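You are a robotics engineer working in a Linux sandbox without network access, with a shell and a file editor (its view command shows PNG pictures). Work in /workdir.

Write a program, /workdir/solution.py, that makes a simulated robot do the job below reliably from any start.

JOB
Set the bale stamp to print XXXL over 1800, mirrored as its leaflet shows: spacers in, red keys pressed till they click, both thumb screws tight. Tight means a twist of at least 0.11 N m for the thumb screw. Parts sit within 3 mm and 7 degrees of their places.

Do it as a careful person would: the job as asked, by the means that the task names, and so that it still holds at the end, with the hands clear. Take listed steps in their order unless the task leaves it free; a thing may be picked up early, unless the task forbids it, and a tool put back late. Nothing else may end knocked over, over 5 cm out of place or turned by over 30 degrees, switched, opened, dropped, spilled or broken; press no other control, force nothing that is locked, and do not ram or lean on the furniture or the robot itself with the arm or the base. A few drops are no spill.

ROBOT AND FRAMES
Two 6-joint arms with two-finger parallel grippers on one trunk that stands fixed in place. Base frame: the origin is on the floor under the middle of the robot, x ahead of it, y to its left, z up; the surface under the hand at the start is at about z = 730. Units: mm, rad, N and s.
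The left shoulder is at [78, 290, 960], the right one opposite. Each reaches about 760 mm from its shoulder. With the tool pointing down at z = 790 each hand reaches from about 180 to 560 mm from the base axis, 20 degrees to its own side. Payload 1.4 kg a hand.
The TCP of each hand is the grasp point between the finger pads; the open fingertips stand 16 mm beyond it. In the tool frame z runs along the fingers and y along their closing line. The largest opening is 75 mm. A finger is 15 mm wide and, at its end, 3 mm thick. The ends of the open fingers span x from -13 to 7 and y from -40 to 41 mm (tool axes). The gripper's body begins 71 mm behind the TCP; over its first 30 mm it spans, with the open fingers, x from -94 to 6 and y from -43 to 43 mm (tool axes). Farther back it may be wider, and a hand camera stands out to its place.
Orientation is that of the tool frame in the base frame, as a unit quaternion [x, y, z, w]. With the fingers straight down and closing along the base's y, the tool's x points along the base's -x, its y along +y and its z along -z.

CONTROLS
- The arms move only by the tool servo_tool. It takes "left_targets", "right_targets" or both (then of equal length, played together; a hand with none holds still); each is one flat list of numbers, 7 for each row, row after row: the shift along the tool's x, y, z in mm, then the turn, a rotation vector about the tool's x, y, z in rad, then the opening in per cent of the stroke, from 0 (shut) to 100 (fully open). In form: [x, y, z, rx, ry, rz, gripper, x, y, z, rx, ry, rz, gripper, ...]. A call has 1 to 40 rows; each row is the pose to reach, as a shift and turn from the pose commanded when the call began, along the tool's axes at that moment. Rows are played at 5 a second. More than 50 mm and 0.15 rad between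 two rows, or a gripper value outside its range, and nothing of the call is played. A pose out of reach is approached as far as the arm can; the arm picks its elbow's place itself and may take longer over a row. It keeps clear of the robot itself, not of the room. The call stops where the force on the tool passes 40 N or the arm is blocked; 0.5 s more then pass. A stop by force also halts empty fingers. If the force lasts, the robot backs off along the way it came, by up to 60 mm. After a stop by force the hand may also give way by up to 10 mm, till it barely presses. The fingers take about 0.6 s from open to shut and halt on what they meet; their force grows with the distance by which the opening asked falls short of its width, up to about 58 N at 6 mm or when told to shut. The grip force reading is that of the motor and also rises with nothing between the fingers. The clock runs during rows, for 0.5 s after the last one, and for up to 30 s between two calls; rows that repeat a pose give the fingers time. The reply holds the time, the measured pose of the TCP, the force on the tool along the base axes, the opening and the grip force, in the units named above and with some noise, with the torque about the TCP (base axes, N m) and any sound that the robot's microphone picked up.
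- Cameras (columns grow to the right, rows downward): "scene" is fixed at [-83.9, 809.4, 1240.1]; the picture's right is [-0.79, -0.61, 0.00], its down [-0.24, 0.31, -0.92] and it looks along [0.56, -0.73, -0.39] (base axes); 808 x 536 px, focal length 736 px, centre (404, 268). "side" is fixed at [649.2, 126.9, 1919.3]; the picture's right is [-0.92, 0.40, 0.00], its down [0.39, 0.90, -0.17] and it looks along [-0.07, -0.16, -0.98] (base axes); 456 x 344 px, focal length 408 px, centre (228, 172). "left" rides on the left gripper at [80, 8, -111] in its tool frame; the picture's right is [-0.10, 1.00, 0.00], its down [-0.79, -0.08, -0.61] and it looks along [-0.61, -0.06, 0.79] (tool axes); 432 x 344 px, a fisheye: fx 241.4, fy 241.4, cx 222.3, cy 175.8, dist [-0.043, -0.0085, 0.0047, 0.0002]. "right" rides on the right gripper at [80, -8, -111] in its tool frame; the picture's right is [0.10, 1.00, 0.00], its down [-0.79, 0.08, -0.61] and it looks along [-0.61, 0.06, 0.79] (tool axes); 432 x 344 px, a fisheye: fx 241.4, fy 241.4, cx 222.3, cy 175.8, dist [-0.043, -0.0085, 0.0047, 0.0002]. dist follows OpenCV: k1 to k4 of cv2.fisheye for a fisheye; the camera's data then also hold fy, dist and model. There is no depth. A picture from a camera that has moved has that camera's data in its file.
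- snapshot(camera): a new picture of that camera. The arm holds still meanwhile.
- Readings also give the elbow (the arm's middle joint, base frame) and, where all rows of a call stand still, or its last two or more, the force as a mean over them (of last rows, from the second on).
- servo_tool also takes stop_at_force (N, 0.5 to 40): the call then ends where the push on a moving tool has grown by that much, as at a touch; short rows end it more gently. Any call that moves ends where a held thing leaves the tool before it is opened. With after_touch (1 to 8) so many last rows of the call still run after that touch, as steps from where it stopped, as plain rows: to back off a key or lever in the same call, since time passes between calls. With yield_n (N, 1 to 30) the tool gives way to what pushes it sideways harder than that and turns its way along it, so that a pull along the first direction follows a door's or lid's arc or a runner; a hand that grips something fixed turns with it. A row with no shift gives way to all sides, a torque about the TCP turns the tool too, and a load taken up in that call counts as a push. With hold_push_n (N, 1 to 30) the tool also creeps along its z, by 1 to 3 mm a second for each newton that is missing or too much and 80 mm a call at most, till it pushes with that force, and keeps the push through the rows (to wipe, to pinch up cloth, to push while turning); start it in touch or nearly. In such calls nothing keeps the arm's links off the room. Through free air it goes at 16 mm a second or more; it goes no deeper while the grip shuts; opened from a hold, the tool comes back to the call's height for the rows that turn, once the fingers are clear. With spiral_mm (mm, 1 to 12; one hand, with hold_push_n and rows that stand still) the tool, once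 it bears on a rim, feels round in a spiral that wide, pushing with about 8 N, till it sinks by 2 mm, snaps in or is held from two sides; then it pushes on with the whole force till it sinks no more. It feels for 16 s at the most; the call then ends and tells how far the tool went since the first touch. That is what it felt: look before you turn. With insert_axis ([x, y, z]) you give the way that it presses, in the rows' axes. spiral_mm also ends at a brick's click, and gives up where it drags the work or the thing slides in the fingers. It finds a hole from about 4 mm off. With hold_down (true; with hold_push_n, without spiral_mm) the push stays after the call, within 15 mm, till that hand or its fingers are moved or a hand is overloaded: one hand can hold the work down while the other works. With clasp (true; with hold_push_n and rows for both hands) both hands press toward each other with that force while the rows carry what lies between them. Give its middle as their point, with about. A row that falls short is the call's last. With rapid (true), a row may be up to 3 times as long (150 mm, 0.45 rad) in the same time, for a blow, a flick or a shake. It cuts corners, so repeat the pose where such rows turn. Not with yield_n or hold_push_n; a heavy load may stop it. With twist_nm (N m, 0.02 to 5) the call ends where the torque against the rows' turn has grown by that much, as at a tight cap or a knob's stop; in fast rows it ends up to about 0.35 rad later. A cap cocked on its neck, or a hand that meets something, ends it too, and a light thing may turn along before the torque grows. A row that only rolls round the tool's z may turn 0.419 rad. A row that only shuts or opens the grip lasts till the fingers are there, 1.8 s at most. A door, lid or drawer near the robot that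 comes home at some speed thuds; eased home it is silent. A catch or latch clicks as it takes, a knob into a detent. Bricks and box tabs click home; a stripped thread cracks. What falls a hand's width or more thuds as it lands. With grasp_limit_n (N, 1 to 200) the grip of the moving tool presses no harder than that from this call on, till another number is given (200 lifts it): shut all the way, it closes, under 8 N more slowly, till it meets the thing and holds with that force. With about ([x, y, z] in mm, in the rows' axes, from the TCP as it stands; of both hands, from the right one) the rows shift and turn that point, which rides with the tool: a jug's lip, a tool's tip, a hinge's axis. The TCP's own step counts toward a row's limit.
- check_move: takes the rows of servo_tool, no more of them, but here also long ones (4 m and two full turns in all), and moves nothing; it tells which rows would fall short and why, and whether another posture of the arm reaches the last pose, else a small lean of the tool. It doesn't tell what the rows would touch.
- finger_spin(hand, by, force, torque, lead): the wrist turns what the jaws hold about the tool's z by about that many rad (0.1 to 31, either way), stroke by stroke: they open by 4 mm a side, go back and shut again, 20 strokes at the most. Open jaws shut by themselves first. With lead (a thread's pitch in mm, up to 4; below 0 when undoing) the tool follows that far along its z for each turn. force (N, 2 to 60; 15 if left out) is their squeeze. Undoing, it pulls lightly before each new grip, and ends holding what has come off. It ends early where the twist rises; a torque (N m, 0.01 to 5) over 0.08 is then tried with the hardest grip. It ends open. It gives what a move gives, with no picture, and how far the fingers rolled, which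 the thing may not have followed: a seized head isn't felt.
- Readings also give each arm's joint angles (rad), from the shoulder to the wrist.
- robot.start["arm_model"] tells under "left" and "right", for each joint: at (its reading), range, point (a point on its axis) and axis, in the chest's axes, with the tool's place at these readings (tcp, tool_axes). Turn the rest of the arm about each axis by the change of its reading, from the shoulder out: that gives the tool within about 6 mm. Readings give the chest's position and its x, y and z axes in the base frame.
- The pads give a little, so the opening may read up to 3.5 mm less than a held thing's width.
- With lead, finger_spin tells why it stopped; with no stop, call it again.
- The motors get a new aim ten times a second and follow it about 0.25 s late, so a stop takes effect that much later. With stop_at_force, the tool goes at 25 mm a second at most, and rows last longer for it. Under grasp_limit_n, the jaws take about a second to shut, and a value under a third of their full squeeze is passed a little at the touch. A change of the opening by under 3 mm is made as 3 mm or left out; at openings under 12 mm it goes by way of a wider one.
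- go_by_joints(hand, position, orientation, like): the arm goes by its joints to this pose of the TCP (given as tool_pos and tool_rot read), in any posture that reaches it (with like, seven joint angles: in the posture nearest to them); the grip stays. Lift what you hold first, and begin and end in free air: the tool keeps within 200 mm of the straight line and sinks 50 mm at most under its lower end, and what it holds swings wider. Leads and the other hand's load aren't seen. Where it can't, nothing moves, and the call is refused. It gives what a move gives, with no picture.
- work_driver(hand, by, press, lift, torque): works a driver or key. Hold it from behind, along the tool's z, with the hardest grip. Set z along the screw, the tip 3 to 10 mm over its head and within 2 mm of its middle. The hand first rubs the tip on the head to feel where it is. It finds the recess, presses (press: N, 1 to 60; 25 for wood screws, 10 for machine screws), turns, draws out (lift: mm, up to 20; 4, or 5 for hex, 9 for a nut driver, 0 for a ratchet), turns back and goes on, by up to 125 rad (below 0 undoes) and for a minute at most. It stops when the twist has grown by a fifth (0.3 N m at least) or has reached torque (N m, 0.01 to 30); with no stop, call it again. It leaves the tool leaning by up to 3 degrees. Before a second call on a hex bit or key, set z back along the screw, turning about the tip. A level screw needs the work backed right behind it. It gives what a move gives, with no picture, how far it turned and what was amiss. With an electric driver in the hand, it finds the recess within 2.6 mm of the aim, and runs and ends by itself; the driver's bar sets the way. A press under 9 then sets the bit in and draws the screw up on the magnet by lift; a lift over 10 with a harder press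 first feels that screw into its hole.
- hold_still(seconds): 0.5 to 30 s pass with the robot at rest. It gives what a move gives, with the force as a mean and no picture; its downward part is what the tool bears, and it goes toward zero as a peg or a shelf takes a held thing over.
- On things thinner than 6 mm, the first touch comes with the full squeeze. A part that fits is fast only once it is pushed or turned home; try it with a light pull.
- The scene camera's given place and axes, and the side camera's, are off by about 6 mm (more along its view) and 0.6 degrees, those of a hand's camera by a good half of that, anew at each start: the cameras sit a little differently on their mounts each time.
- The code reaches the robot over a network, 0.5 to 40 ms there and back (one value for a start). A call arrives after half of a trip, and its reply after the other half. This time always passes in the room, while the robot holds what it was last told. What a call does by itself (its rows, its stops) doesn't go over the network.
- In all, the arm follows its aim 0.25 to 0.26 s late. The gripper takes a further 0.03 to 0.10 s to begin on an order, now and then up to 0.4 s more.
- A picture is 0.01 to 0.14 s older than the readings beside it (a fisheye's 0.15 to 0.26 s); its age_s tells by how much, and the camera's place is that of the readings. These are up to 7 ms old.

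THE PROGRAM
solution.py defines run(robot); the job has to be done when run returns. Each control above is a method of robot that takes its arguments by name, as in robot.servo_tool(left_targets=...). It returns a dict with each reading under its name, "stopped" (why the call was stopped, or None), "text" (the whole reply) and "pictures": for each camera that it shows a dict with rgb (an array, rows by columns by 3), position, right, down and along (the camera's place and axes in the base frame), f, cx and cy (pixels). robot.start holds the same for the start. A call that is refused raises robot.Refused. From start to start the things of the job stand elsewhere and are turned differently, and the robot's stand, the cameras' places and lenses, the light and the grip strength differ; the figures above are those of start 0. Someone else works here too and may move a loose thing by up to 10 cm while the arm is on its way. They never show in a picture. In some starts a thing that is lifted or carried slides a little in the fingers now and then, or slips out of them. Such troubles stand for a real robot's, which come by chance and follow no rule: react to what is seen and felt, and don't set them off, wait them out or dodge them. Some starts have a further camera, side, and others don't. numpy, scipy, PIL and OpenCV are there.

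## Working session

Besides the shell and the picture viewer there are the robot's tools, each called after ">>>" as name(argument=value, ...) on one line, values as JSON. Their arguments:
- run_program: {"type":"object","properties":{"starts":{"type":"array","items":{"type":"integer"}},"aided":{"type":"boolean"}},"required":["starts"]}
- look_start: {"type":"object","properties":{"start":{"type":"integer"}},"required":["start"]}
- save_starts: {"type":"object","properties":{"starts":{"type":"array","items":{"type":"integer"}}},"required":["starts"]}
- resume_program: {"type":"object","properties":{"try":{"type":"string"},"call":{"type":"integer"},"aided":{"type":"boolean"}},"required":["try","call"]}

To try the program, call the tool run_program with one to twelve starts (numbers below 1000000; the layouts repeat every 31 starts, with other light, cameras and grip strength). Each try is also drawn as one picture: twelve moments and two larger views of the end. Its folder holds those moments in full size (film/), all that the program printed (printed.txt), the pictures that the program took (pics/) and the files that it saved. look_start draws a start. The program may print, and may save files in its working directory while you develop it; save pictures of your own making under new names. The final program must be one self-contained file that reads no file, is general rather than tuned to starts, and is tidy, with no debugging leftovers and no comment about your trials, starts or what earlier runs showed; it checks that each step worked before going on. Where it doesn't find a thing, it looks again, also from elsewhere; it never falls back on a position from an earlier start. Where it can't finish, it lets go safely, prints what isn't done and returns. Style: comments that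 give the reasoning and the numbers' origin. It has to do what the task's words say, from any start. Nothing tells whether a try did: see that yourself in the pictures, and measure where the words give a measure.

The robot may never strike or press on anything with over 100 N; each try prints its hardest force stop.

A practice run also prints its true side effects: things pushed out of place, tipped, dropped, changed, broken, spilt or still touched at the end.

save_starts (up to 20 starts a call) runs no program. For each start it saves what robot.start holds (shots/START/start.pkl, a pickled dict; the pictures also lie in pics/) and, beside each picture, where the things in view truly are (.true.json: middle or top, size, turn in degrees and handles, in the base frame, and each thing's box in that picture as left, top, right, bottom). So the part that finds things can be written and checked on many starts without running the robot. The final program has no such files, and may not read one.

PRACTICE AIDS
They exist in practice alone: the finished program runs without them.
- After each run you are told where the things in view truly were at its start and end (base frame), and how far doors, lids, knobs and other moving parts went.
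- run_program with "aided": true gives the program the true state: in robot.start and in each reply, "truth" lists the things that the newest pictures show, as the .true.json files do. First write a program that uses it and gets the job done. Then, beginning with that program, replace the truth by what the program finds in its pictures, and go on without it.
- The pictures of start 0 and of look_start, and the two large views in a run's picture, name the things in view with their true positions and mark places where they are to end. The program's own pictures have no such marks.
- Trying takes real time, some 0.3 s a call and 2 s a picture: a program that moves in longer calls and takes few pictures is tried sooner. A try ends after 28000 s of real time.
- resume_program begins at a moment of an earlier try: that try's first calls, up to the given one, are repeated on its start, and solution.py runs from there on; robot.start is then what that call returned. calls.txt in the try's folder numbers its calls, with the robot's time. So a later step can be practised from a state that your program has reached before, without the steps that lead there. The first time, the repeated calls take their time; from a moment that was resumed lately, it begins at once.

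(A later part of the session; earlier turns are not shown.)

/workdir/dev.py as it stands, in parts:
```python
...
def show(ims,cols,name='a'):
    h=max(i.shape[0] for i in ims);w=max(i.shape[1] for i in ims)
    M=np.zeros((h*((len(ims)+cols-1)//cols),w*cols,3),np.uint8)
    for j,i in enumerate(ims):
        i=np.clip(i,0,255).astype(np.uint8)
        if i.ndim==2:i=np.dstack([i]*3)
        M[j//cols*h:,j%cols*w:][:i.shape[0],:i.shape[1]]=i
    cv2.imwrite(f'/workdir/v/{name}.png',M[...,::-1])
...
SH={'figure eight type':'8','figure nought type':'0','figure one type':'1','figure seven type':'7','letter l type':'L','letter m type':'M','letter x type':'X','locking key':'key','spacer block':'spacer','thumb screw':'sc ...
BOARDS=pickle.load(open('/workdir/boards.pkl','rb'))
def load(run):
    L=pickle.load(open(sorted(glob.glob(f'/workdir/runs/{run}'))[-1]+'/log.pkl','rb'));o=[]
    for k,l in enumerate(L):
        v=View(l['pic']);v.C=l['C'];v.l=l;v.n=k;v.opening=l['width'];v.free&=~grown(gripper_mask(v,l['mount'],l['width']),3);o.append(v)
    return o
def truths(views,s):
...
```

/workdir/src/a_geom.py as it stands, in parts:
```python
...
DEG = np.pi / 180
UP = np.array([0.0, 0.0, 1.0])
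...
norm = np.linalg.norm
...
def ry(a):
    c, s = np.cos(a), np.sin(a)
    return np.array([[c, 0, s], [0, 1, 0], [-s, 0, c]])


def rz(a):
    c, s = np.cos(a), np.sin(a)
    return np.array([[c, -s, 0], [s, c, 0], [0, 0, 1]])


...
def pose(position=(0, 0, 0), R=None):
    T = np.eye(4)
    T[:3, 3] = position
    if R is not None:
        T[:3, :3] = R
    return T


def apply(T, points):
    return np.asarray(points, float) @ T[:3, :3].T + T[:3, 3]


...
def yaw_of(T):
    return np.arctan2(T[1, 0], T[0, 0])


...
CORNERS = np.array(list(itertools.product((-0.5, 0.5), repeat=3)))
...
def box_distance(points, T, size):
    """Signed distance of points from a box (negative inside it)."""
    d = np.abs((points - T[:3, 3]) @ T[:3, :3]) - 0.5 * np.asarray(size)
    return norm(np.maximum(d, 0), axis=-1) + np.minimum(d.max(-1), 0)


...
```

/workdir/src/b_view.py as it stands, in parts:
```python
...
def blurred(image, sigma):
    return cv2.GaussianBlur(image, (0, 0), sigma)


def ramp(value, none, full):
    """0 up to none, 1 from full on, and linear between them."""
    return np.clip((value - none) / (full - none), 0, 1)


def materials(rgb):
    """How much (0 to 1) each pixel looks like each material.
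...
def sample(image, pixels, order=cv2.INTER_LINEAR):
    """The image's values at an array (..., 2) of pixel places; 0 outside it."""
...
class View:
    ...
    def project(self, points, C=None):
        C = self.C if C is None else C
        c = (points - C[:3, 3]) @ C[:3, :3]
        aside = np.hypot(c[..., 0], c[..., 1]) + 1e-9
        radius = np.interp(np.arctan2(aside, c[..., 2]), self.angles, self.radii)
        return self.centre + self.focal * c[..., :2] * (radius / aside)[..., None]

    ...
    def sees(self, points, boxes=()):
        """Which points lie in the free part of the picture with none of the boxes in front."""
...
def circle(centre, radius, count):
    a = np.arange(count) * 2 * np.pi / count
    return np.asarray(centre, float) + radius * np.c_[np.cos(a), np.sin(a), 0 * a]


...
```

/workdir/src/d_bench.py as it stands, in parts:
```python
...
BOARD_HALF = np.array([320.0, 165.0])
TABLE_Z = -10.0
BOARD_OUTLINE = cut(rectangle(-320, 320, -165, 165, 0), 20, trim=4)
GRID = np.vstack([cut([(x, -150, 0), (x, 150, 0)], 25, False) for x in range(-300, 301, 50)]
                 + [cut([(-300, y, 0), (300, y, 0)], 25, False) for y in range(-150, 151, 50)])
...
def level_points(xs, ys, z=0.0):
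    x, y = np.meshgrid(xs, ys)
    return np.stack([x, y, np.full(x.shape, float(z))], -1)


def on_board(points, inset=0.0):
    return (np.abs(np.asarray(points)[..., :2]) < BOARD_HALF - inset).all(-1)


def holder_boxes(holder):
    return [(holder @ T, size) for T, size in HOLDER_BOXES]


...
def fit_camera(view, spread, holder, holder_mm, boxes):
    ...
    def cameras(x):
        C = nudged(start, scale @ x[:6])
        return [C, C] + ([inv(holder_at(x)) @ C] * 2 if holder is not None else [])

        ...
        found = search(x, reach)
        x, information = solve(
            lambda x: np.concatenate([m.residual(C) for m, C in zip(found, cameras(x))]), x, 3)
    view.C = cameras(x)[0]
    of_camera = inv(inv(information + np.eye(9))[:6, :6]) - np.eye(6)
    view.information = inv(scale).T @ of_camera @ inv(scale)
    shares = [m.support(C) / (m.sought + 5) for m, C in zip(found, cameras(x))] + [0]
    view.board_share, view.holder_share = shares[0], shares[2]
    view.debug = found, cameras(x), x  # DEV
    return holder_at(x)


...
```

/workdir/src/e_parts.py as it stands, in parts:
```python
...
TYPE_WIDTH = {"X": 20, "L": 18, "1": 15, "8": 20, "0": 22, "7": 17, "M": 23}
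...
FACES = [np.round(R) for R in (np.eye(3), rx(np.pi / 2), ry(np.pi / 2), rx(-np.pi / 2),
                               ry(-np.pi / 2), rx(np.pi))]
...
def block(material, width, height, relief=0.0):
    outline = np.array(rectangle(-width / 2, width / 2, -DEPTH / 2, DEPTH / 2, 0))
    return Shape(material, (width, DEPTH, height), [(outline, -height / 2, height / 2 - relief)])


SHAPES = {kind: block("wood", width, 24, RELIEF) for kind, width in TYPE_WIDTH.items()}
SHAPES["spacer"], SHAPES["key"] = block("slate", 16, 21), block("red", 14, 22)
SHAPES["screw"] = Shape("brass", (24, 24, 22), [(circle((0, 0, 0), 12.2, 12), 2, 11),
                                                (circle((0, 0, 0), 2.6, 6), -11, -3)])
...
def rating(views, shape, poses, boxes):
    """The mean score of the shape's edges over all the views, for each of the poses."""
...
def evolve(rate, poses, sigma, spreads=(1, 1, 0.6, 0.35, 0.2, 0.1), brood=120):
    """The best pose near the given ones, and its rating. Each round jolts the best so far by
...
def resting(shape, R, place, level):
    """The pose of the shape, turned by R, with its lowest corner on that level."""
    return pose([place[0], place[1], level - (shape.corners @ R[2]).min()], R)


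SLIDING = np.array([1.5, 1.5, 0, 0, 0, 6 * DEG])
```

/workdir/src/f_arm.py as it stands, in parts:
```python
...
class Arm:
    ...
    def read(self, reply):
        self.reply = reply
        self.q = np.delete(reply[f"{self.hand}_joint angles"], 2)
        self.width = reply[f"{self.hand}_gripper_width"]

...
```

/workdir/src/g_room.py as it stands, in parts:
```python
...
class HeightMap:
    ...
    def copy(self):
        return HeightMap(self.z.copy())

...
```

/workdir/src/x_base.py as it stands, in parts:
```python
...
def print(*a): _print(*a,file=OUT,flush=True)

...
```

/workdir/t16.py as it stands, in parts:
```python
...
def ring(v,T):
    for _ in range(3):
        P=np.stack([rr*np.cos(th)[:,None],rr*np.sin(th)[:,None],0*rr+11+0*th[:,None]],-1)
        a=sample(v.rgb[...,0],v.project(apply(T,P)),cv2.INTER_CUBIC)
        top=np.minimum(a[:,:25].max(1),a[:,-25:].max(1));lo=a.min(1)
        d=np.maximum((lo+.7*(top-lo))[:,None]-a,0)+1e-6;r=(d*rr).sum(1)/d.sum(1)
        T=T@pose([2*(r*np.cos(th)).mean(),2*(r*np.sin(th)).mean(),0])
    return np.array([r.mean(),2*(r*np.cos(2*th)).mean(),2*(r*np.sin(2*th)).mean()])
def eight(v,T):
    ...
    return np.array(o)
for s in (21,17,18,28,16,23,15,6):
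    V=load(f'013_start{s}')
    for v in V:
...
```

```bash
cd /workdir && cat > t17.py <<'E'
exec(open('t16.py').read().split('for s in (21')[0].replace("return np.array([r.mean(),2*(r*np.cos(2*th)).mean(),2*(r*np.sin(2*th)).mean()])","return np.fft.rfft(r)/24"))
o={'0':[],'8':[]};H=[]
for s in (21,17,18,28,16,23,15,6):
    V=load(f'013_start{s}')
    for v in V:
        if 'target' in v.l:
            t,p=v.l['target'];k=SH[t['name']]
            if k not in '08' or t['tilt']>20 or not any(norm(np.array(u['centre'])-t['centre'])<3 for u in v.l['truth']): continue
            yaw=t['yaw']*DEG-yaw_of(BOARDS[s]);sh=SHAPES[k]
            T0=resting(sh,rz(yaw),p,0 if p[2]>6 else -10)
            T,sc=evolve(lambda P:rating([v],sh,P,boxes),T0[None],SLIDING)
            if k=='0': H.append(ring(v,T))
            g=level_points(np.linspace(-12,12,200),np.linspace(12,-12,200),11)
            a=sample(v.l['pic']['rgb'],v.project(apply(T,g)),cv2.INTER_CUBIC).mean(2);a=(a/np.percentile(a,90))**2*230
            o[k].append(a)
H=np.array(H);print(H.real.mean(0)*100,H.real.std(0)*100,H.imag.mean(0)*100,sep='\n')
show(o['0']+[np.mean(o['0'],0)]+o['8']+[np.mean(o['8'],0)],7)
E
python t17.py
```

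```text
[1330.95   -0.01   -3.2     0.16    0.58    0.91   -0.01   -0.03    0.49    0.31    0.26    0.03   -0.38    0.03    0.01   -0.01    1.68    0.01   -0.17   -0.01    0.01   -0.04   -0.04    0.03
   -0.12]
[6.68 0.02 1.69 1.61 1.82 1.26 1.44 0.85 1.08 0.73 0.65 0.97 0.88 0.68 0.56 0.72 0.62 0.23 0.4  0.29 0.4  0.09 0.26 0.21 0.25]
[ 0.    0.01 -0.77 -0.79 -0.16  0.69 -0.17  0.28  0.09 -0.33 -0.19 -0.27 -0.35  0.13 -0.12 -0.17  0.24  0.05  0.19 -0.09  0.01 -0.03 -0.09  0.04  0.  ]
```

View /workdir/v/a.png

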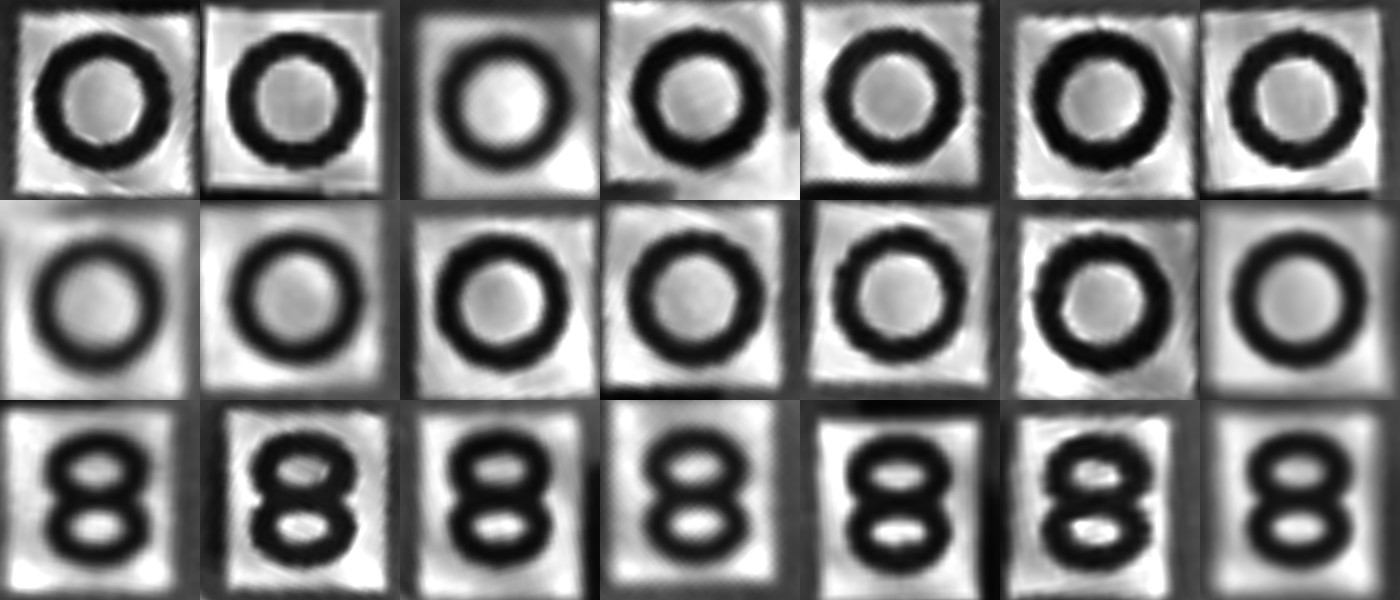

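```bash
cd /workdir && python - <<'E'
s=open('src/e_parts.py').read()
s=s.replace('''SHAPES["screw"] = Shape''','''# Stand-ins for a type whose sign has not been seen yet.
SHAPES["wide"], SHAPES["narrow"] = block("wood", 21, 22), block("wood", 16.5, 22)
SHAPES["screw"] = Shape''')
s=s[:s.index('SLIDING =')]+'''SLIDING = np.array([1.5, 1.5, 0, 0, 0, 6 * DEG])
TUMBLING = np.array([1.5, 1.5, 1.5, 6 * DEG, 6 * DEG, 6 * DEG])
# The ways in which each material's things can rest. A screw stands on its tip or its head,
# lies on its rim, or leans on rim and tip at 52 degrees.
RESTS = {"wood": [("wide", 0), ("narrow", 0), ("narrow", 90), ("stand", 0)],
         "slate": [("spacer", 0), ("spacer", 90)],
         "red": [("key", 0), ("key", 90)],
         "brass": [("screw", 0), ("screw", 52), ("screw", 90), ("screw", 180)]}


class Part:
    def __init__(self, kind, T, score):
        self.kind, self.T, self.score = kind, T, score
        self.views = []  # those that show it where it now lies

    @property
    def shape(self):
        return SHAPES[self.kind]

    @property
    def place(self):
        return self.T[:3, 3]

    @property
    def box(self):
        return self.T, self.shape.size


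def shares(views, points, boxes):
    """For each material, the share of the views that show it at the points."""
    totals, count = {name: 0.0 for name in views[0].materials}, 0.0
    for view in views:
        pixels = view.project(points)
        weight = view.sees(points, boxes) * ramp(norm(points - view.C[:3, 3], axis=-1), 600, 330)
        count = count + weight
        for name, image in view.materials.items():
            totals[name] = totals[name] + weight * sample(image, pixels)
    return {name: total / (count + 0.1) for name, total in totals.items()}, count


def find_blobs(views, boxes):
    """Spots (material, place) on and around the board where a part may lie.

    A point inside a part shows its material from every side; a point beside it does not.
    """
    points = level_points(np.arange(-420, 421, 2.5), np.arange(-250, 271, 2.5), 13)
    points[~on_board(points), 2] += TABLE_Z
    share, _ = shares(views, points, boxes)
    blobs = []
    for material in RESTS:
        solid = share[material] ** 3
        spot = blurred(solid, 2.2) - 0.9 * blurred(solid, 7)
        peaks = (spot >= cv2.dilate(spot, np.ones((9, 9)))) & (spot > 0.12)
        blobs += [(strength, material, place) for strength, place in zip(spot[peaks], points[peaks])]
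    return sorted(blobs, key=lambda blob: -blob[0])


def best_views(views, place, boxes, count=5):
    seeing = [view for view in views if view.sees(place + CORNERS * 12, boxes).mean() > 0.6]
    return sorted(seeing, key=lambda view: norm(view.C[:3, 3] - place))[:count]


def fit_blob(views, material, place, levels, boxes):
    """The part of that material, resting on one of the levels, that best explains the views."""
    fits = []
    for (kind, tilt), level in itertools.product(RESTS[material], levels):
        shape = SHAPES[kind]
        yaws = np.arange(0, 360 if shape.round else 180, 360 if shape.round and tilt % 180 == 0 else 15)
        seeds = [resting(shape, rz(yaw * DEG) @ ry(tilt * DEG), place[:2] + shift, level)
                 for yaw in yaws for shift in itertools.product((-3, 0, 3), repeat=2)]
        fits.append(Part(kind, *evolve(lambda poses: rating(views, shape, poses, boxes),
                                       np.array(seeds), SLIDING, (1, 0.6, 0.35, 0.15), 60)))
    return max(fits, key=lambda part: part.score)


# The strokes of the mirrored signs, in mm on the type's face; they are 2.4 mm wide.
RING = circle((0, 0, 0), 1, 16)[[*range(16), 0], :2]
STROKES = {"X": [[(-6, -6.8), (6, 6.8)], [(-6, 6.8), (6, -6.8)]],
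           "L": [[(5, 6.8), (5, -6.8), (-5, -6.8)]],
           "1": [[(-1.9, -6.8), (-1.9, 6.8), (3.5, 3.4)]],
           "7": [[(4.6, 6.8), (-4.6, 6.8), (1.5, -6.8)]],
           "M": [[(-7.6, -6.8), (-7.6, 6.8), (0, -1.2), (7.6, 6.8), (7.6, -6.8)]],
           "0": [RING * 6.75],
           "8": [RING * [4.8, 3.4] + [0, y] for y in (-3.4, 3.4)]}


def sign_template(kind):
    """The sign at 2 pixels a mm, as a camera blurs it, with zero mean and unit deviation."""
    canvas = np.ones((240, 240), np.float32)
    cv2.polylines(canvas, [np.round(np.array(s) * 10 + 119.5).astype(np.int32) for s in STROKES[kind]],
                  False, 0, 24)
    half = min(TYPE_WIDTH[kind] - 3, 18)
    template = blurred(canvas, 9)[2::5, 2::5][24 - 18:24 + 18, 24 - half:24 + half]
    return (template - template.mean()) / template.std()


TEMPLATES = {kind: sign_template(kind) for kind in STROKES}


def read_face(views, face, boxes):
    """How well the face at that pose (z outward) shows each sign in each of four turns, as
    {(kind, quarter turns): correlation}, and how finely it was seen, in pixels a mm."""
    steps = np.arange(-11.75, 12, 0.5)
    points = apply(face, level_points(steps, steps))
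    scores, total, finest = dict.fromkeys(itertools.product(TEMPLATES, range(4)), 0.0), 1e-9, 0.0
    for view in views:
        toward = view.C[:3, 3] - face[:3, 3]
        fineness = view.focal[0] * (toward @ face[:3, 2]) / (toward @ toward)
        seen = view.sees(points, boxes).astype(np.float32)
        if fineness < 0.25 or seen[10:-10, 10:-10].mean() < 0.7:
            continue
        weight = (fineness * seen[10:-10, 10:-10].mean()) ** 4
        total, finest = total + weight, max(finest, weight**0.25)
        patch = sample(view.rgb[..., 0], view.project(points), cv2.INTER_CUBIC)
        patch = (patch / np.average(patch[8:-8, 8:-8] + 1, weights=seen[8:-8, 8:-8]) - 1) * seen
        for kind, quarters in scores:
            template = np.rot90(TEMPLATES[kind], -quarters).copy()
            even = np.full(template.shape, 1 / template.size, np.float32)
            product, mean, square = (cv2.matchTemplate(*pair, cv2.TM_CCORR) for pair in (
                (patch, template * even), (patch, even), (patch**2, even)))
            # The grain of bare wood varies by under a tenth; that much is not a sign.
            scores[kind, quarters] += weight * (product / np.sqrt(square - mean**2 + 0.1**2)).max()
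    return {sign: score / total for sign, score in scores.items()}, finest


def face_poses(part):
    """The poses (z outward) of the middles of the part's faces, but for the one it lies on."""
    faces = [part.T @ pose(R[:, 2] * part.shape.size / 2, R) for R in FACES]
    return [face for face in faces if face[2, 2] > -0.5]
'''
open('src/e_parts.py','w').write(s)
s=open('src/d_bench.py').read()
s=s.replace("TABLE_Z = -10.0\n","TABLE_Z = -10.0\nBOARD_BOX = (pose(TABLE_Z / 2 * UP), (*2 * BOARD_HALF, -TABLE_Z))\n").replace("    view.debug = found, cameras(x), x  # DEV\n","")
open('src/d_bench.py','w').write(s)
E
cat > t18.py <<'E'
from dev import *
boxes=[BOARD_BOX]+holder_boxes(pose([0,60,0]))
for s in map(int,sys.argv[1:]):
    V=load(f'013_start{s}');TR=truths(V[:12],s);t0=time.time();V=V[:12]
    bl=find_blobs(V,boxes);t1=time.time();out=[];extra=[]
    for st,m,p in bl:
        if min(box_distance(p*[1,1,0],*b) for b in boxes[1:3])<3: continue
        vs=best_views(V,p,boxes)
        P=fit_blob(vs,m,p,[z for z,ok in ((0,on_board(p,-6)),(-10,not on_board(p,-3))) if ok],boxes)
        t=min(TR,key=lambda t:norm(t['p']-P.place));d=norm(t['p']-P.place);g=''
        if m=='wood':
            R=[read_face(vs,f,boxes) for f in face_poses(P)];sc,fi=max(R,key=lambda r:max(r[0].values()))
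            b=max(sc,key=sc.get);b2=max((k for k in sc if k[0]!=b[0]),key=sc.get);g=f' {b[0]}:{sc[b]:.2f} {b2[0]}:{sc[b2]:.2f} f{fi:.1f}'
        if d<8: t['hit']=1;out.append(f"{t['kind']}{t['tilt'] or ''} {P.kind[:2]} {st:.2f} {P.score:.2f} d{d:.1f}{g}")
        else: extra.append(f"{P.kind} {P.place[:2].round()} {st:.2f} {P.score:.2f}{g}")
    print(s,round(t1-t0,1),round(time.time()-t1,1),' | '.join(sorted(out)),'\n  EXTRA',' | '.join(extra),'\n  MISSED',[(t['kind'],t['p']) for t in TR if 'hit' not in t])
E
python t18.py 21 17 18 28 > /tmp/a & python t18.py 16 23 15 6 > /tmp/b; wait; cat /tmp/a /tmp/b
```

```text
21 1.7 16.8 0180 wi 0.62 0.67 d1.3 L:0.52 1:0.51 f0.4 | 090 na 0.57 0.51 d7.0 L:0.53 7:0.43 f0.5 | 1 na 0.57 0.53 d1.4 1:0.81 L:0.52 f0.9 | 7 na 0.56 0.58 d1.3 7:0.66 L:0.46 f0.8 | 890 na 0.61 0.55 d2.3 L:0.53 7:0.43 f0.6 | L na 0.59 0.60 d1.3 L:0.69 1:0.57 f0.8 | M wi 0.63 0.64 d1.4 M:0.87 1:0.65 f0.9 | X na 0.56 0.54 d1.8 L:0.54 1:0.52 f0.3 | X wi 0.56 0.60 d1.6 L:0.50 7:0.38 f0.4 | X90 wi 0.62 0.56 d1.0 8:0.50 1:0.49 f0.5 | key ke 0.65 0.71 d0.3 | key90 ke 0.65 0.74 d0.6 | screw sc 0.53 0.70 d0.7 | screw sc 0.57 0.67 d1.4 | spacer sp 0.59 0.61 d0.6 | spacer90 sp 0.55 0.66 d0.4 
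  EXTRA screw [381. -24.] 0.58 0.49 | stand [245. 100.] 0.56 0.76 L:0.54 7:0.47 f0.3 | stand [245.  20.] 0.54 0.75 L:0.56 1:0.46 f0.5 | spacer [ 371. -108.] 0.49 0.41 | screw [373.  52.] 0.42 0.44 | narrow [-417. -191.] 0.38 0.40 L:0.49 1:0.46 f0.4 | narrow [-417. -153.] 0.37 0.30 1:0.42 L:0.39 f0.4 | screw [367. 229.] 0.36 0.52 | stand [-417.  -77.] 0.33 0.32 L:0.44 1:0.43 f0.4 | stand [-416.  -54.] 0.32 0.29 7:0.54 1:0.51 f0.5 | stand [-408.   69.] 0.30 0.37 1:0.63 7:0.52 f0.5 | screw [367. 130.] 0.30 0.40 | screw [368. 162.] 0.29 0.42 | stand [-407.  210.] 0.29 0.38 L:0.61 1:0.50 f0.4 | stand [-407.  131.] 0.29 0.35 L:0.63 1:0.56 f0.3 | narrow [-408.  158.] 0.29 0.34 L:0.62 1:0.41 f0.4 | screw [397. 240.] 0.28 0.38 | stand [-415.   22.] 0.26 0.32 L:0.60 1:0.55 f0.6 | narrow [-404.  270.] 0.26 0.43 L:0.63 1:0.55 f0.4 | spacer [ 249. -208.] 0.21 0.28 | spacer [ 173. -209.] 0.16 0.21 | spacer [-250. -209.] 0.16 0.24 | spacer [ 198. -254.] 0.14 0.17 | spacer [-307. -211.] 0.14 0.20 
  MISSED []
17 1.0 18.4 0 wi 0.64 0.69 d1.7 0:0.92 7:0.56 f0.9 | 0 wi 0.66 0.73 d1.2 0:0.91 7:0.52 f1.0 | 1 na 0.62 0.64 d1.3 1:0.92 7:0.58 f0.9 | 7 na 0.64 0.72 d1.1 7:0.91 L:0.51 f0.8 | 890 wi 0.64 0.70 d1.1 L:0.54 M:0.50 f0.3 | L90 na 0.57 0.73 d0.3 1:0.50 L:0.49 f0.5 | M wi 0.66 0.74 d1.4 M:0.93 1:0.75 f1.0 | X na 0.63 0.66 d1.3 X:0.84 1:0.39 f0.9 | X na 0.65 0.71 d1.6 X:0.91 7:0.42 f0.9 | X wi 0.63 0.68 d1.1 X:0.90 7:0.44 f0.7 | key ke 0.59 0.67 d0.9 | key90 ke 0.56 0.70 d0.6 | screw sc 0.58 0.74 d0.8 | screw sc 0.62 0.75 d1.2 | spacer sp 0.60 0.66 d0.8 | spacer90 sp 0.59 0.58 d0.9 
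  EXTRA screw [381. -22.] 0.59 0.47 | spacer [369. -91.] 0.52 0.42 | stand [245. 101.] 0.51 0.76 L:0.55 M:0.50 f0.4 | stand [245.  20.] 0.50 0.76 L:0.54 M:0.46 f0.4 | spacer [-361. -248.] 0.42 0.14 | screw [374.  54.] 0.41 0.42 | spacer [-316. -240.] 0.39 0.15 | stand [-406.  -75.] 0.38 0.38 L:0.52 1:0.47 f0.4 | spacer [-410. -246.] 0.37 0.21 | screw [370. 231.] 0.37 0.49 | spacer [ 390. -250.] 0.36 0.14 | stand [-406. -190.] 0.36 0.45 1:0.58 L:0.53 f0.4 | spacer [-134. -237.] 0.34 0.22 | spacer [ 291. -240.] 0.34 0.16 | stand [-406. -144.] 0.34 0.33 1:0.58 L:0.51 f0.4 | spacer [ 351. -241.] 0.33 0.15 | screw [368. 125.] 0.30 0.37 | screw [368. 158.] 0.30 0.41 | narrow [-407.   50.] 0.29 0.35 L:0.56 7:0.46 f0.5 | stand [-407.  209.] 0.29 0.42 L:0.62 1:0.53 f0.4 | screw [364. 189.] 0.29 0.43 | stand [-407.  130.] 0.28 0.38 L:0.62 1:0.61 f0.4 | stand [-407.   70.] 0.28 0.45 1:0.62 L:0.60 f0.5 | narrow [-408.  161.] 0.27 0.36 L:0.67 1:0.51 f0.4 | narrow [-406.  -14.] 0.27 0.32 L:0.48 7:0.43 f0.4 | narrow [-405.  242.] 0.24 0.42 L:0.64 1:0.57 f0.4 | spacer [ 245. -238.] 0.23 0.18 | spacer [  23. -252.] 0.20 0.13 | spacer [-224. -254.] 0.20 0.14 | spacer [-207. -236.] 0.20 0.22 | spacer [-253. -249.] 0.19 0.13 | spacer [-326. -158.] 0.16 0.22 | spacer [  67. -253.] 0.16 0.13 | spacer [ -22. -233.] 0.16 0.15 | spacer [-326.  157.] 0.16 0.17 | spacer [-184. -237.] 0.15 0.16 | spacer [ 120. -232.] 0.15 0.18 | spacer [  91. -234.] 0.15 0.15 | spacer [-326.   76.] 0.15 0.17 | spacer [ 318. -158.] 0.15 0.19 | spacer [-327. -120.] 0.15 0.22 | spacer [-325.   56.] 0.15 0.17 | spacer [105. 172.] 0.14 0.23 | spacer [-262.  170.] 0.14 0.15 | spacer [-325.  -13.] 0.14 0.17 | spacer [-187.  172.] 0.14 0.16 | spacer [ 120. -168.] 0.13 0.20 | spacer [179. 172.] 0.13 0.19 | spacer [-14. 162.]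 0.13 0.13 | spacer [-249.  169.] 0.13 0.14 | spacer [ 171. -235.] 0.13 0.15 | spacer [ 423. -193.] 0.13 0.15 | spacer [ 53. 172.] 0.13 0.17 | spacer [-325.  -48.] 0.12 0.19 | spacer [-147.  171.] 0.12 0.15 
  MISSED []
18 1.1 18.4 0 wi 0.66 0.67 d1.2 0:0.84 7:0.51 f0.9 | 090 wi 0.56 0.67 d1.0 L:0.49 1:0.46 f0.4 | 1 na 0.65 0.58 d1.4 1:0.83 7:0.55 f0.9 | 7 na 0.64 0.68 d1.1 7:0.83 L:0.49 f0.8 | 8 na 0.68 0.64 d1.9 8:0.90 1:0.44 f1.0 | L na 0.67 0.65 d1.1 L:0.88 1:0.72 f0.8 | M wi 0.67 0.72 d1.1 M:0.88 1:0.66 f0.9 | X na 0.65 0.63 d1.2 X:0.83 7:0.37 f0.9 | X wi 0.65 0.70 d1.2 X:0.84 M:0.38 f0.9 | X90 wi 0.59 0.66 d0.5 L:0.52 8:0.43 f0.4 | key ke 0.60 0.72 d0.4 | key ke 0.62 0.68 d0.8 | screw sc 0.52 0.67 d0.4 | screw52 sc 0.32 0.58 d1.6 | spacer sp 0.59 0.57 d1.2 | spacer sp 0.61 0.61 d0.8 
  EXTRA screw [382. -22.] 0.58 0.50 | stand [245. 101.] 0.58 0.73 L:0.55 7:0.49 f0.3 | stand [245.  21.] 0.57 0.74 L:0.56 M:0.49 f0.4 | spacer [371. -87.] 0.55 0.47 | screw [374.  54.] 0.42 0.43 | screw [368. 229.] 0.38 0.51 | stand [-406.  -87.] 0.37 0.36 7:0.45 1:0.44 f0.4 | stand [-406. -191.] 0.36 0.42 L:0.54 1:0.53 f0.4 | narrow [-406. -151.] 0.34 0.32 L:0.48 1:0.45 f0.4 | screw [367. 156.] 0.30 0.39 | stand [-405.   47.] 0.30 0.31 L:0.59 1:0.38 f0.3 | screw [400. 251.] 0.29 0.40 | screw [368. 122.] 0.29 0.36 | stand [-406.  212.] 0.28 0.40 L:0.60 1:0.50 f0.4 | narrow [-407.  269.] 0.28 0.42 L:0.58 1:0.50 f0.4 | wide [-408.   87.] 0.28 0.38 L:0.62 1:0.48 f0.2 | narrow [-405.  124.] 0.27 0.36 L:0.59 1:0.51 f0.4 | spacer [ 250. -209.] 0.23 0.28 | spacer [ 201. -208.] 0.21 0.22 | spacer [  26. -213.] 0.16 0.19 | spacer [-167. -209.] 0.14 0.24 | spacer [-326.  -60.] 0.14 0.24 | spacer [ 318. -158.] 0.14 0.20 | spacer [   6. -213.] 0.14 0.19 | spacer [-325. -128.] 0.14 0.18 | spacer [-276.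  160.] 0.14 0.13 | spacer [-318. -157.] 0.13 0.19 | spacer [-325.  121.] 0.13 0.18 | spacer [-326.  -26.] 0.13 0.20 | spacer [-325.   83.] 0.13 0.18 | spacer [ -74. -161.] 0.13 0.21 | spacer [-325.   25.] 0.13 0.17 
  MISSED []
28 1.1 16.4 0 wi 0.64 0.68 d1.2 0:0.89 7:0.54 f0.8 | 0 wi 0.65 0.72 d1.5 0:0.92 7:0.54 f1.0 | 1 na 0.61 0.68 d1.1 1:0.90 7:0.56 f1.0 | 7 na 0.64 0.70 d1.1 7:0.90 L:0.53 f0.8 | 8 na 0.63 0.72 d1.3 8:0.91 1:0.46 f0.9 | L na 0.64 0.72 d1.2 L:0.91 1:0.78 f0.9 | M wi 0.65 0.73 d1.4 M:0.93 1:0.74 f1.0 | X na 0.66 0.67 d1.6 X:0.87 7:0.48 f0.7 | X wi 0.66 0.67 d1.3 X:0.90 7:0.39 f0.9 | X90 wi 0.64 0.67 d1.6 8:0.47 1:0.41 f0.4 | key ke 0.63 0.71 d0.6 | key ke 0.63 0.74 d0.4 | screw sc 0.53 0.65 d0.6 | screw180 sc 0.60 0.69 d0.7 | spacer sp 0.61 0.58 d1.2 | spacer sp 0.61 0.63 d0.8 
  EXTRA screw [380. -24.] 0.60 0.47 | stand [245. 100.] 0.59 0.75 L:0.56 7:0.46 f0.4 | stand [245.  20.] 0.56 0.74 L:0.57 M:0.48 f0.5 | spacer [367. -93.] 0.56 0.41 | screw [374.  52.] 0.42 0.46 | spacer [-390. -247.] 0.41 0.13 | spacer [ 427. -247.] 0.40 0.16 | spacer [-298. -247.] 0.39 0.12 | spacer [-212. -234.] 0.38 0.24 | stand [-406.  -77.] 0.37 0.37 1:0.48 L:0.43 f0.4 | stand [-406. -191.] 0.36 0.43 1:0.59 L:0.55 f0.4 | spacer [ 369. -250.] 0.36 0.14 | screw [367. 229.] 0.35 0.48 | stand [-404. -146.] 0.34 0.35 7:0.57 L:0.44 f0.4 | spacer [ 300. -250.] 0.34 0.11 | stand [-405.   32.] 0.31 0.32 1:0.62 L:0.57 f0.5 | screw [369. 127.] 0.30 0.41 | screw [369. 159.] 0.29 0.41 | spacer [ 152. -235.] 0.29 0.21 | narrow [-405.  195.] 0.29 0.39 L:0.61 1:0.54 f0.4 | wide [-408.   74.] 0.29 0.40 1:0.61 L:0.61 f0.5 | narrow [-408.  270.] 0.29 0.45 L:0.61 1:0.51 f0.4 | narrow [-405.  131.] 0.28 0.35 L:0.63 1:0.60 f0.4 | screw [415.  39.] 0.27 0.32 | screw [403. 250.] 0.26 0.35 | spacer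 [-134. -232.] 0.23 0.16 | spacer [ 122. -233.] 0.21 0.16 | spacer [  59. -236.] 0.20 0.13 | spacer [ 208. -235.] 0.19 0.17 | spacer [  36. -238.] 0.19 0.13 | spacer [ 230. -236.] 0.18 0.17 | spacer [ -73. -233.] 0.18 0.18 | spacer [ -49. -234.] 0.18 0.18 | spacer [-262. -248.] 0.17 0.14 | spacer [  -4. -233.] 0.16 0.18 | spacer [ 260. -238.] 0.16 0.16 | spacer [-321. -162.] 0.15 0.22 | spacer [-182. -208.] 0.15 0.20 | spacer [-326.   15.] 0.14 0.16 | spacer [222. 171.] 0.14 0.14 | spacer [211. 167.] 0.14 0.13 | spacer [-325.   62.] 0.14 0.17 | spacer [ -11. -160.] 0.14 0.20 | spacer [ 86. 171.] 0.14 0.17 | spacer [-269.  170.] 0.14 0.14 | spacer [161. 172.] 0.13 0.20 | spacer [ -51. -161.] 0.13 0.18 | spacer [-325.  161.] 0.13 0.17 | spacer [  45. -162.] 0.13 0.17 | spacer [-325.  122.] 0.13 0.17 | spacer [ 129. -160.] 0.13 0.15 | spacer [-232.  167.] 0.12 0.13 | spacer [-151. -171.] 0.12 0.19 | spacer [134. 173.] 0.12 0.18 | spacer [-319. -101.] 0.12 0.19 | spacer [ 323. -137.] 0.12 0.19 
  MISSED []
16 1.1 19.4 0 wi 0.66 0.72 d1.3 0:0.93 7:0.57 f1.0 | 0 wi 0.68 0.68 d1.4 0:0.89 7:0.53 f0.9 | 1 na 0.64 0.66 d1.1 1:0.89 L:0.54 f0.9 | 7 na 0.64 0.69 d1.1 7:0.90 1:0.51 f0.8 | 8 wi 0.66 0.70 d1.2 8:0.91 1:0.47 f0.9 | L na 0.65 0.69 d1.4 L:0.92 1:0.77 f0.9 | M wi 0.67 0.73 d1.2 M:0.93 1:0.73 f0.9 | X na 0.64 0.71 d1.6 X:0.93 1:0.40 f0.9 | X na 0.65 0.69 d1.2 X:0.90 7:0.43 f1.0 | X wi 0.65 0.65 d1.4 X:0.89 1:0.40 f0.9 | key ke 0.66 0.72 d1.0 | key90 ke 0.65 0.69 d1.2 | screw sc 0.58 0.65 d0.4 | screw90 sc 0.62 0.69 d0.9 | spacer sp 0.62 0.58 d0.6 | spacer sp 0.65 0.62 d1.0 
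  EXTRA stand [245. 101.] 0.60 0.76 L:0.57 M:0.49 f0.4 | screw [381. -23.] 0.58 0.50 | stand [245.  21.] 0.57 0.75 L:0.53 1:0.45 f0.4 | spacer [371. -87.] 0.54 0.44 | screw [373.  53.] 0.42 0.44 | stand [-406.  -68.] 0.37 0.35 1:0.46 L:0.42 f0.4 | screw [368. 230.] 0.36 0.53 | stand [-406. -191.] 0.35 0.43 1:0.56 7:0.52 f0.4 | stand [-406. -145.] 0.34 0.30 1:0.51 7:0.49 f0.4 | screw [368. 143.] 0.30 0.43 | screw [368. 191.] 0.29 0.45 | narrow [-405.   32.] 0.29 0.30 L:0.60 1:0.57 f0.5 | narrow [-404.  215.] 0.28 0.42 1:0.58 L:0.54 f0.3 | stand [-407.   71.] 0.28 0.42 1:0.64 L:0.62 f0.5 | narrow [-405.    8.] 0.28 0.34 L:0.57 1:0.35 f0.4 | screw [399. 250.] 0.28 0.41 | narrow [-408.  157.] 0.27 0.38 L:0.61 1:0.40 f0.4 | stand [-407.  129.] 0.27 0.38 L:0.60 1:0.52 f0.3 | spacer [ 253. -209.] 0.26 0.27 | spacer [ 199. -248.] 0.26 0.16 | spacer [ 173. -208.] 0.25 0.24 | narrow [-405.  268.] 0.23 0.43 L:0.62 1:0.55 f0.4 | spacer [ 238. -209.] 0.23 0.25 | narrow [-407.  248.] 0.23 0.41 L:0.61 1:0.48 f0.4 | spacer [-251. -208.] 0.18 0.26 | spacer [ 146. -230.] 0.18 0.17 | spacer [-322. -157.] 0.16 0.19 | spacer [ 322. -158.] 0.16 0.19 | spacer [ 129. -161.] 0.12 0.22 
  MISSED []
23 1.1 20.3 0 wi 0.63 0.61 d1.4 0:0.81 7:0.55 f0.7 | 0 wi 0.67 0.69 d1.3 0:0.90 7:0.49 f1.0 | 190 na 0.62 0.69 d1.0 L:0.56 M:0.35 f0.9 | 7 na 0.64 0.64 d1.1 7:0.81 L:0.51 f0.8 | 8 na 0.64 0.61 d1.8 8:0.88 1:0.45 f0.9 | L na 0.61 0.65 d1.2 L:0.88 1:0.70 f0.9 | M wi 0.67 0.68 d1.2 M:0.89 1:0.69 f1.0 | X na 0.63 0.60 d1.7 X:0.86 7:0.51 f0.9 | X na 0.66 0.62 d1.8 X:0.78 7:0.41 f0.8 | X180 wi 0.60 0.65 d2.1 L:0.46 1:0.45 f0.4 | key ke 0.59 0.70 d0.6 | key ke 0.63 0.69 d0.6 | screw sc 0.51 0.65 d0.9 | screw sc 0.53 0.68 d0.2 | spacer sp 0.60 0.55 d1.1 | spacer sp 0.65 0.62 d0.8 
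  EXTRA stand [245. 101.] 0.60 0.73 L:0.53 M:0.52 f0.4 | screw [381. -23.] 0.58 0.49 | stand [245.  20.] 0.54 0.64 L:0.56 1:0.47 f0.4 | spacer [ 373. -110.] 0.52 0.42 | screw [373.  52.] 0.42 0.43 | stand [-407.  -73.] 0.38 0.36 L:0.45 1:0.44 f0.4 | screw [369. 229.] 0.36 0.49 | stand [-407. -191.] 0.36 0.41 L:0.54 1:0.54 f0.4 | narrow [-407. -150.] 0.35 0.31 L:0.52 1:0.43 f0.4 | screw [400. 251.] 0.30 0.42 | screw [368. 146.] 0.30 0.40 | screw [368. 122.] 0.29 0.37 | narrow [-406.  207.] 0.29 0.39 L:0.58 1:0.43 f0.4 | narrow [-408.  246.] 0.28 0.40 L:0.58 1:0.36 f0.4 | narrow [-409.   87.] 0.28 0.36 L:0.62 1:0.42 f0.3 | narrow [-406.  123.] 0.27 0.36 L:0.63 1:0.59 f0.3 | narrow [-408.  158.] 0.27 0.35 L:0.59 1:0.37 f0.4 | stand [-407.    0.] 0.27 0.35 L:0.56 1:0.38 f0.3 | spacer [ 261. -208.] 0.20 0.28 | spacer [-234. -209.] 0.16 0.25 | spacer [ 187. -208.] 0.16 0.22 | spacer [-318. -158.] 0.14 0.18 | spacer [ 322. -157.] 0.14 0.17 | spacer [ -90. -162.] 0.14 0.21 | spacer [-326. -120.] 0.14 0.20 | spacer [-325.   85.] 0.13 0.16 | spacer [-326.  127.] 0.13 0.17 | spacer [  83. -161.] 0.12 0.19 | spacer [  22. -161.] 0.12 0.18 
  MISSED []
15 1.1 16.1 0 wi 0.63 0.70 d1.2 0:0.90 7:0.50 f0.9 | 0 wi 0.66 0.64 d1.1 0:0.88 7:0.55 f0.9 | 190 na 0.64 0.65 d1.7 L:0.31 M:0.27 f0.7 | 7 na 0.65 0.69 d1.1 7:0.86 L:0.51 f0.8 | 8 na 0.64 0.61 d1.3 8:0.89 1:0.47 f0.8 | L na 0.64 0.72 d1.3 L:0.89 1:0.75 f1.0 | M wi 0.66 0.71 d1.4 M:0.91 1:0.71 f1.0 | X na 0.66 0.67 d1.4 X:0.86 7:0.49 f0.9 | X wi 0.63 0.68 d1.6 X:0.88 7:0.46 f0.9 | X wi 0.65 0.66 d1.7 X:0.90 7:0.49 f1.0 | key ke 0.62 0.70 d0.5 | key90 ke 0.63 0.67 d1.0 | screw sc 0.52 0.60 d0.5 | screw sc 0.57 0.70 d0.9 | spacer sp 0.60 0.58 d0.9 | spacer sp 0.64 0.59 d0.8 
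  EXTRA stand [245.  20.] 0.62 0.74 L:0.59 M:0.48 f0.5 | stand [245. 101.] 0.61 0.72 L:0.57 M:0.49 f0.3 | screw [382. -22.] 0.57 0.50 | spacer [370. -88.] 0.55 0.46 | screw [374.  53.] 0.40 0.41 | stand [-405.  -86.] 0.38 0.33 1:0.35 7:0.33 f0.4 | stand [-406. -191.] 0.36 0.42 1:0.52 7:0.51 f0.4 | stand [-406. -154.] 0.35 0.34 1:0.48 L:0.44 f0.4 | screw [369. 226.] 0.34 0.46 | screw [369. 127.] 0.30 0.41 | stand [-406.  -45.] 0.30 0.36 1:0.64 L:0.58 f0.7 | narrow [-400.  109.] 0.29 0.30 7:0.57 L:0.50 f0.6 | screw [400. 252.] 0.28 0.40 | narrow [-408.  173.] 0.28 0.37 L:0.52 7:0.28 f0.3 | narrow [-410.  243.] 0.27 0.40 L:0.46 7:0.38 f0.4 | stand [-405.   65.] 0.27 0.38 L:0.58 1:0.37 f0.3 | stand [-406.   10.] 0.27 0.34 L:0.61 1:0.41 f0.3 | stand [-405.   33.] 0.27 0.31 L:0.59 7:0.38 f0.3 | spacer [ 207. -253.] 0.16 0.19 | spacer [175. 146.] 0.16 0.13 | spacer [-326. -160.] 0.15 0.17 | spacer [165. 146.] 0.15 0.13 | spacer [  90. -163.] 0.14 0.17 | spacer [  73. -163.] 0.14 0.16 | spacer [ 152. -161.] 0.14 0.17 | spacer [-191. -246.] 0.13 0.17 | spacer [-315.  -62.] 0.13 0.18 | spacer [-142.  147.] 0.13 0.12 | spacer [ 187. -161.] 0.12 0.18 | spacer [   1. -162.] 0.12 0.18 | spacer [ 322. -157.] 0.12 0.20 
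  MISSED []
6 0.8 13.9 0 wi 0.63 0.63 d1.2 0:0.89 7:0.56 f0.9 | 0 wi 0.65 0.67 d1.0 0:0.83 1:0.56 f0.8 | 1 na 0.62 0.67 d1.4 1:0.82 7:0.52 f0.6 | 7 na 0.64 0.69 d1.6 7:0.91 1:0.55 f1.0 | 8 na 0.64 0.69 d1.8 8:0.83 1:0.55 f0.6 | L90 na 0.57 0.70 d1.0 L:0.49 M:0.41 f0.3 | M wi 0.68 0.70 d1.5 M:0.90 1:0.70 f0.8 | X na 0.64 0.67 d1.3 X:0.88 7:0.48 f0.8 | X na 0.64 0.68 d1.9 X:0.90 7:0.41 f0.9 | X na 0.67 0.66 d1.5 X:0.90 7:0.42 f1.0 | key ke 0.53 0.70 d0.2 | key ke 0.61 0.69 d0.3 | screw sc 0.19 0.53 d0.5 | screw sc 0.53 0.61 d1.0 | spacer sp 0.61 0.57 d1.1 | spacer sp 0.64 0.62 d0.9 
  EXTRA screw [383. -22.] 0.62 0.48 | stand [245. 101.] 0.60 0.76 L:0.58 7:0.46 f0.3 | stand [245.  20.] 0.59 0.74 L:0.54 M:0.52 f0.4 | spacer [371. -91.] 0.47 0.35 | screw [374.  52.] 0.41 0.43 | stand [-405.  -99.] 0.37 0.36 L:0.38 7:0.31 f0.8 | screw [367. 228.] 0.35 0.40 | narrow [-402. -193.] 0.35 0.36 L:0.59 1:0.57 f0.4 | spacer [396. -89.] 0.34 0.20 | narrow [-405. -150.] 0.32 0.29 L:0.53 1:0.44 f0.4 | screw [366. 124.] 0.30 0.39 | screw [365. 146.] 0.29 0.38 | screw [367. 174.] 0.29 0.37 | narrow [-405.  -23.] 0.29 0.33 L:0.58 1:0.43 f0.7 | narrow [-407.   21.] 0.27 0.35 L:0.58 1:0.58 f0.7 | narrow [-407.   74.] 0.27 0.38 L:0.56 1:0.37 f0.6 | screw [403. 253.] 0.27 0.32 | spacer [ 272. -212.] 0.26 0.25 | spacer [ 391. -156.] 0.25 0.10 | spacer [ 298. -189.] 0.24 0.16 | spacer [ 412. -154.] 0.24 0.09 | spacer [ 312. -165.] 0.23 0.20 | spacer [ 245. -256.] 0.20 0.15 | spacer [ 307. -244.] 0.15 0.14 | spacer [ 363. -199.] 0.15 0.11 | spacer [ 320. -230.] 0.14 0.15 | spacer [-317. -125.] 0.14 0.20 | spacer [179. 171.] 0.13 0.20 | spacer [ 156. -161.] 0.13 0.17 | spacer [321. 132.] 0.13 0.18 | spacer [-317. -161.] 0.13 0.20 | spacer [ 99. 171.] 0.13 0.19 | spacer [326. 158.] 0.13 0.19 | spacer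 [ 137. -166.] 0.12 0.15 | spacer [ 74. 171.] 0.12 0.18 | spacer [ 207. -161.] 0.12 0.18 
  MISSED []
```

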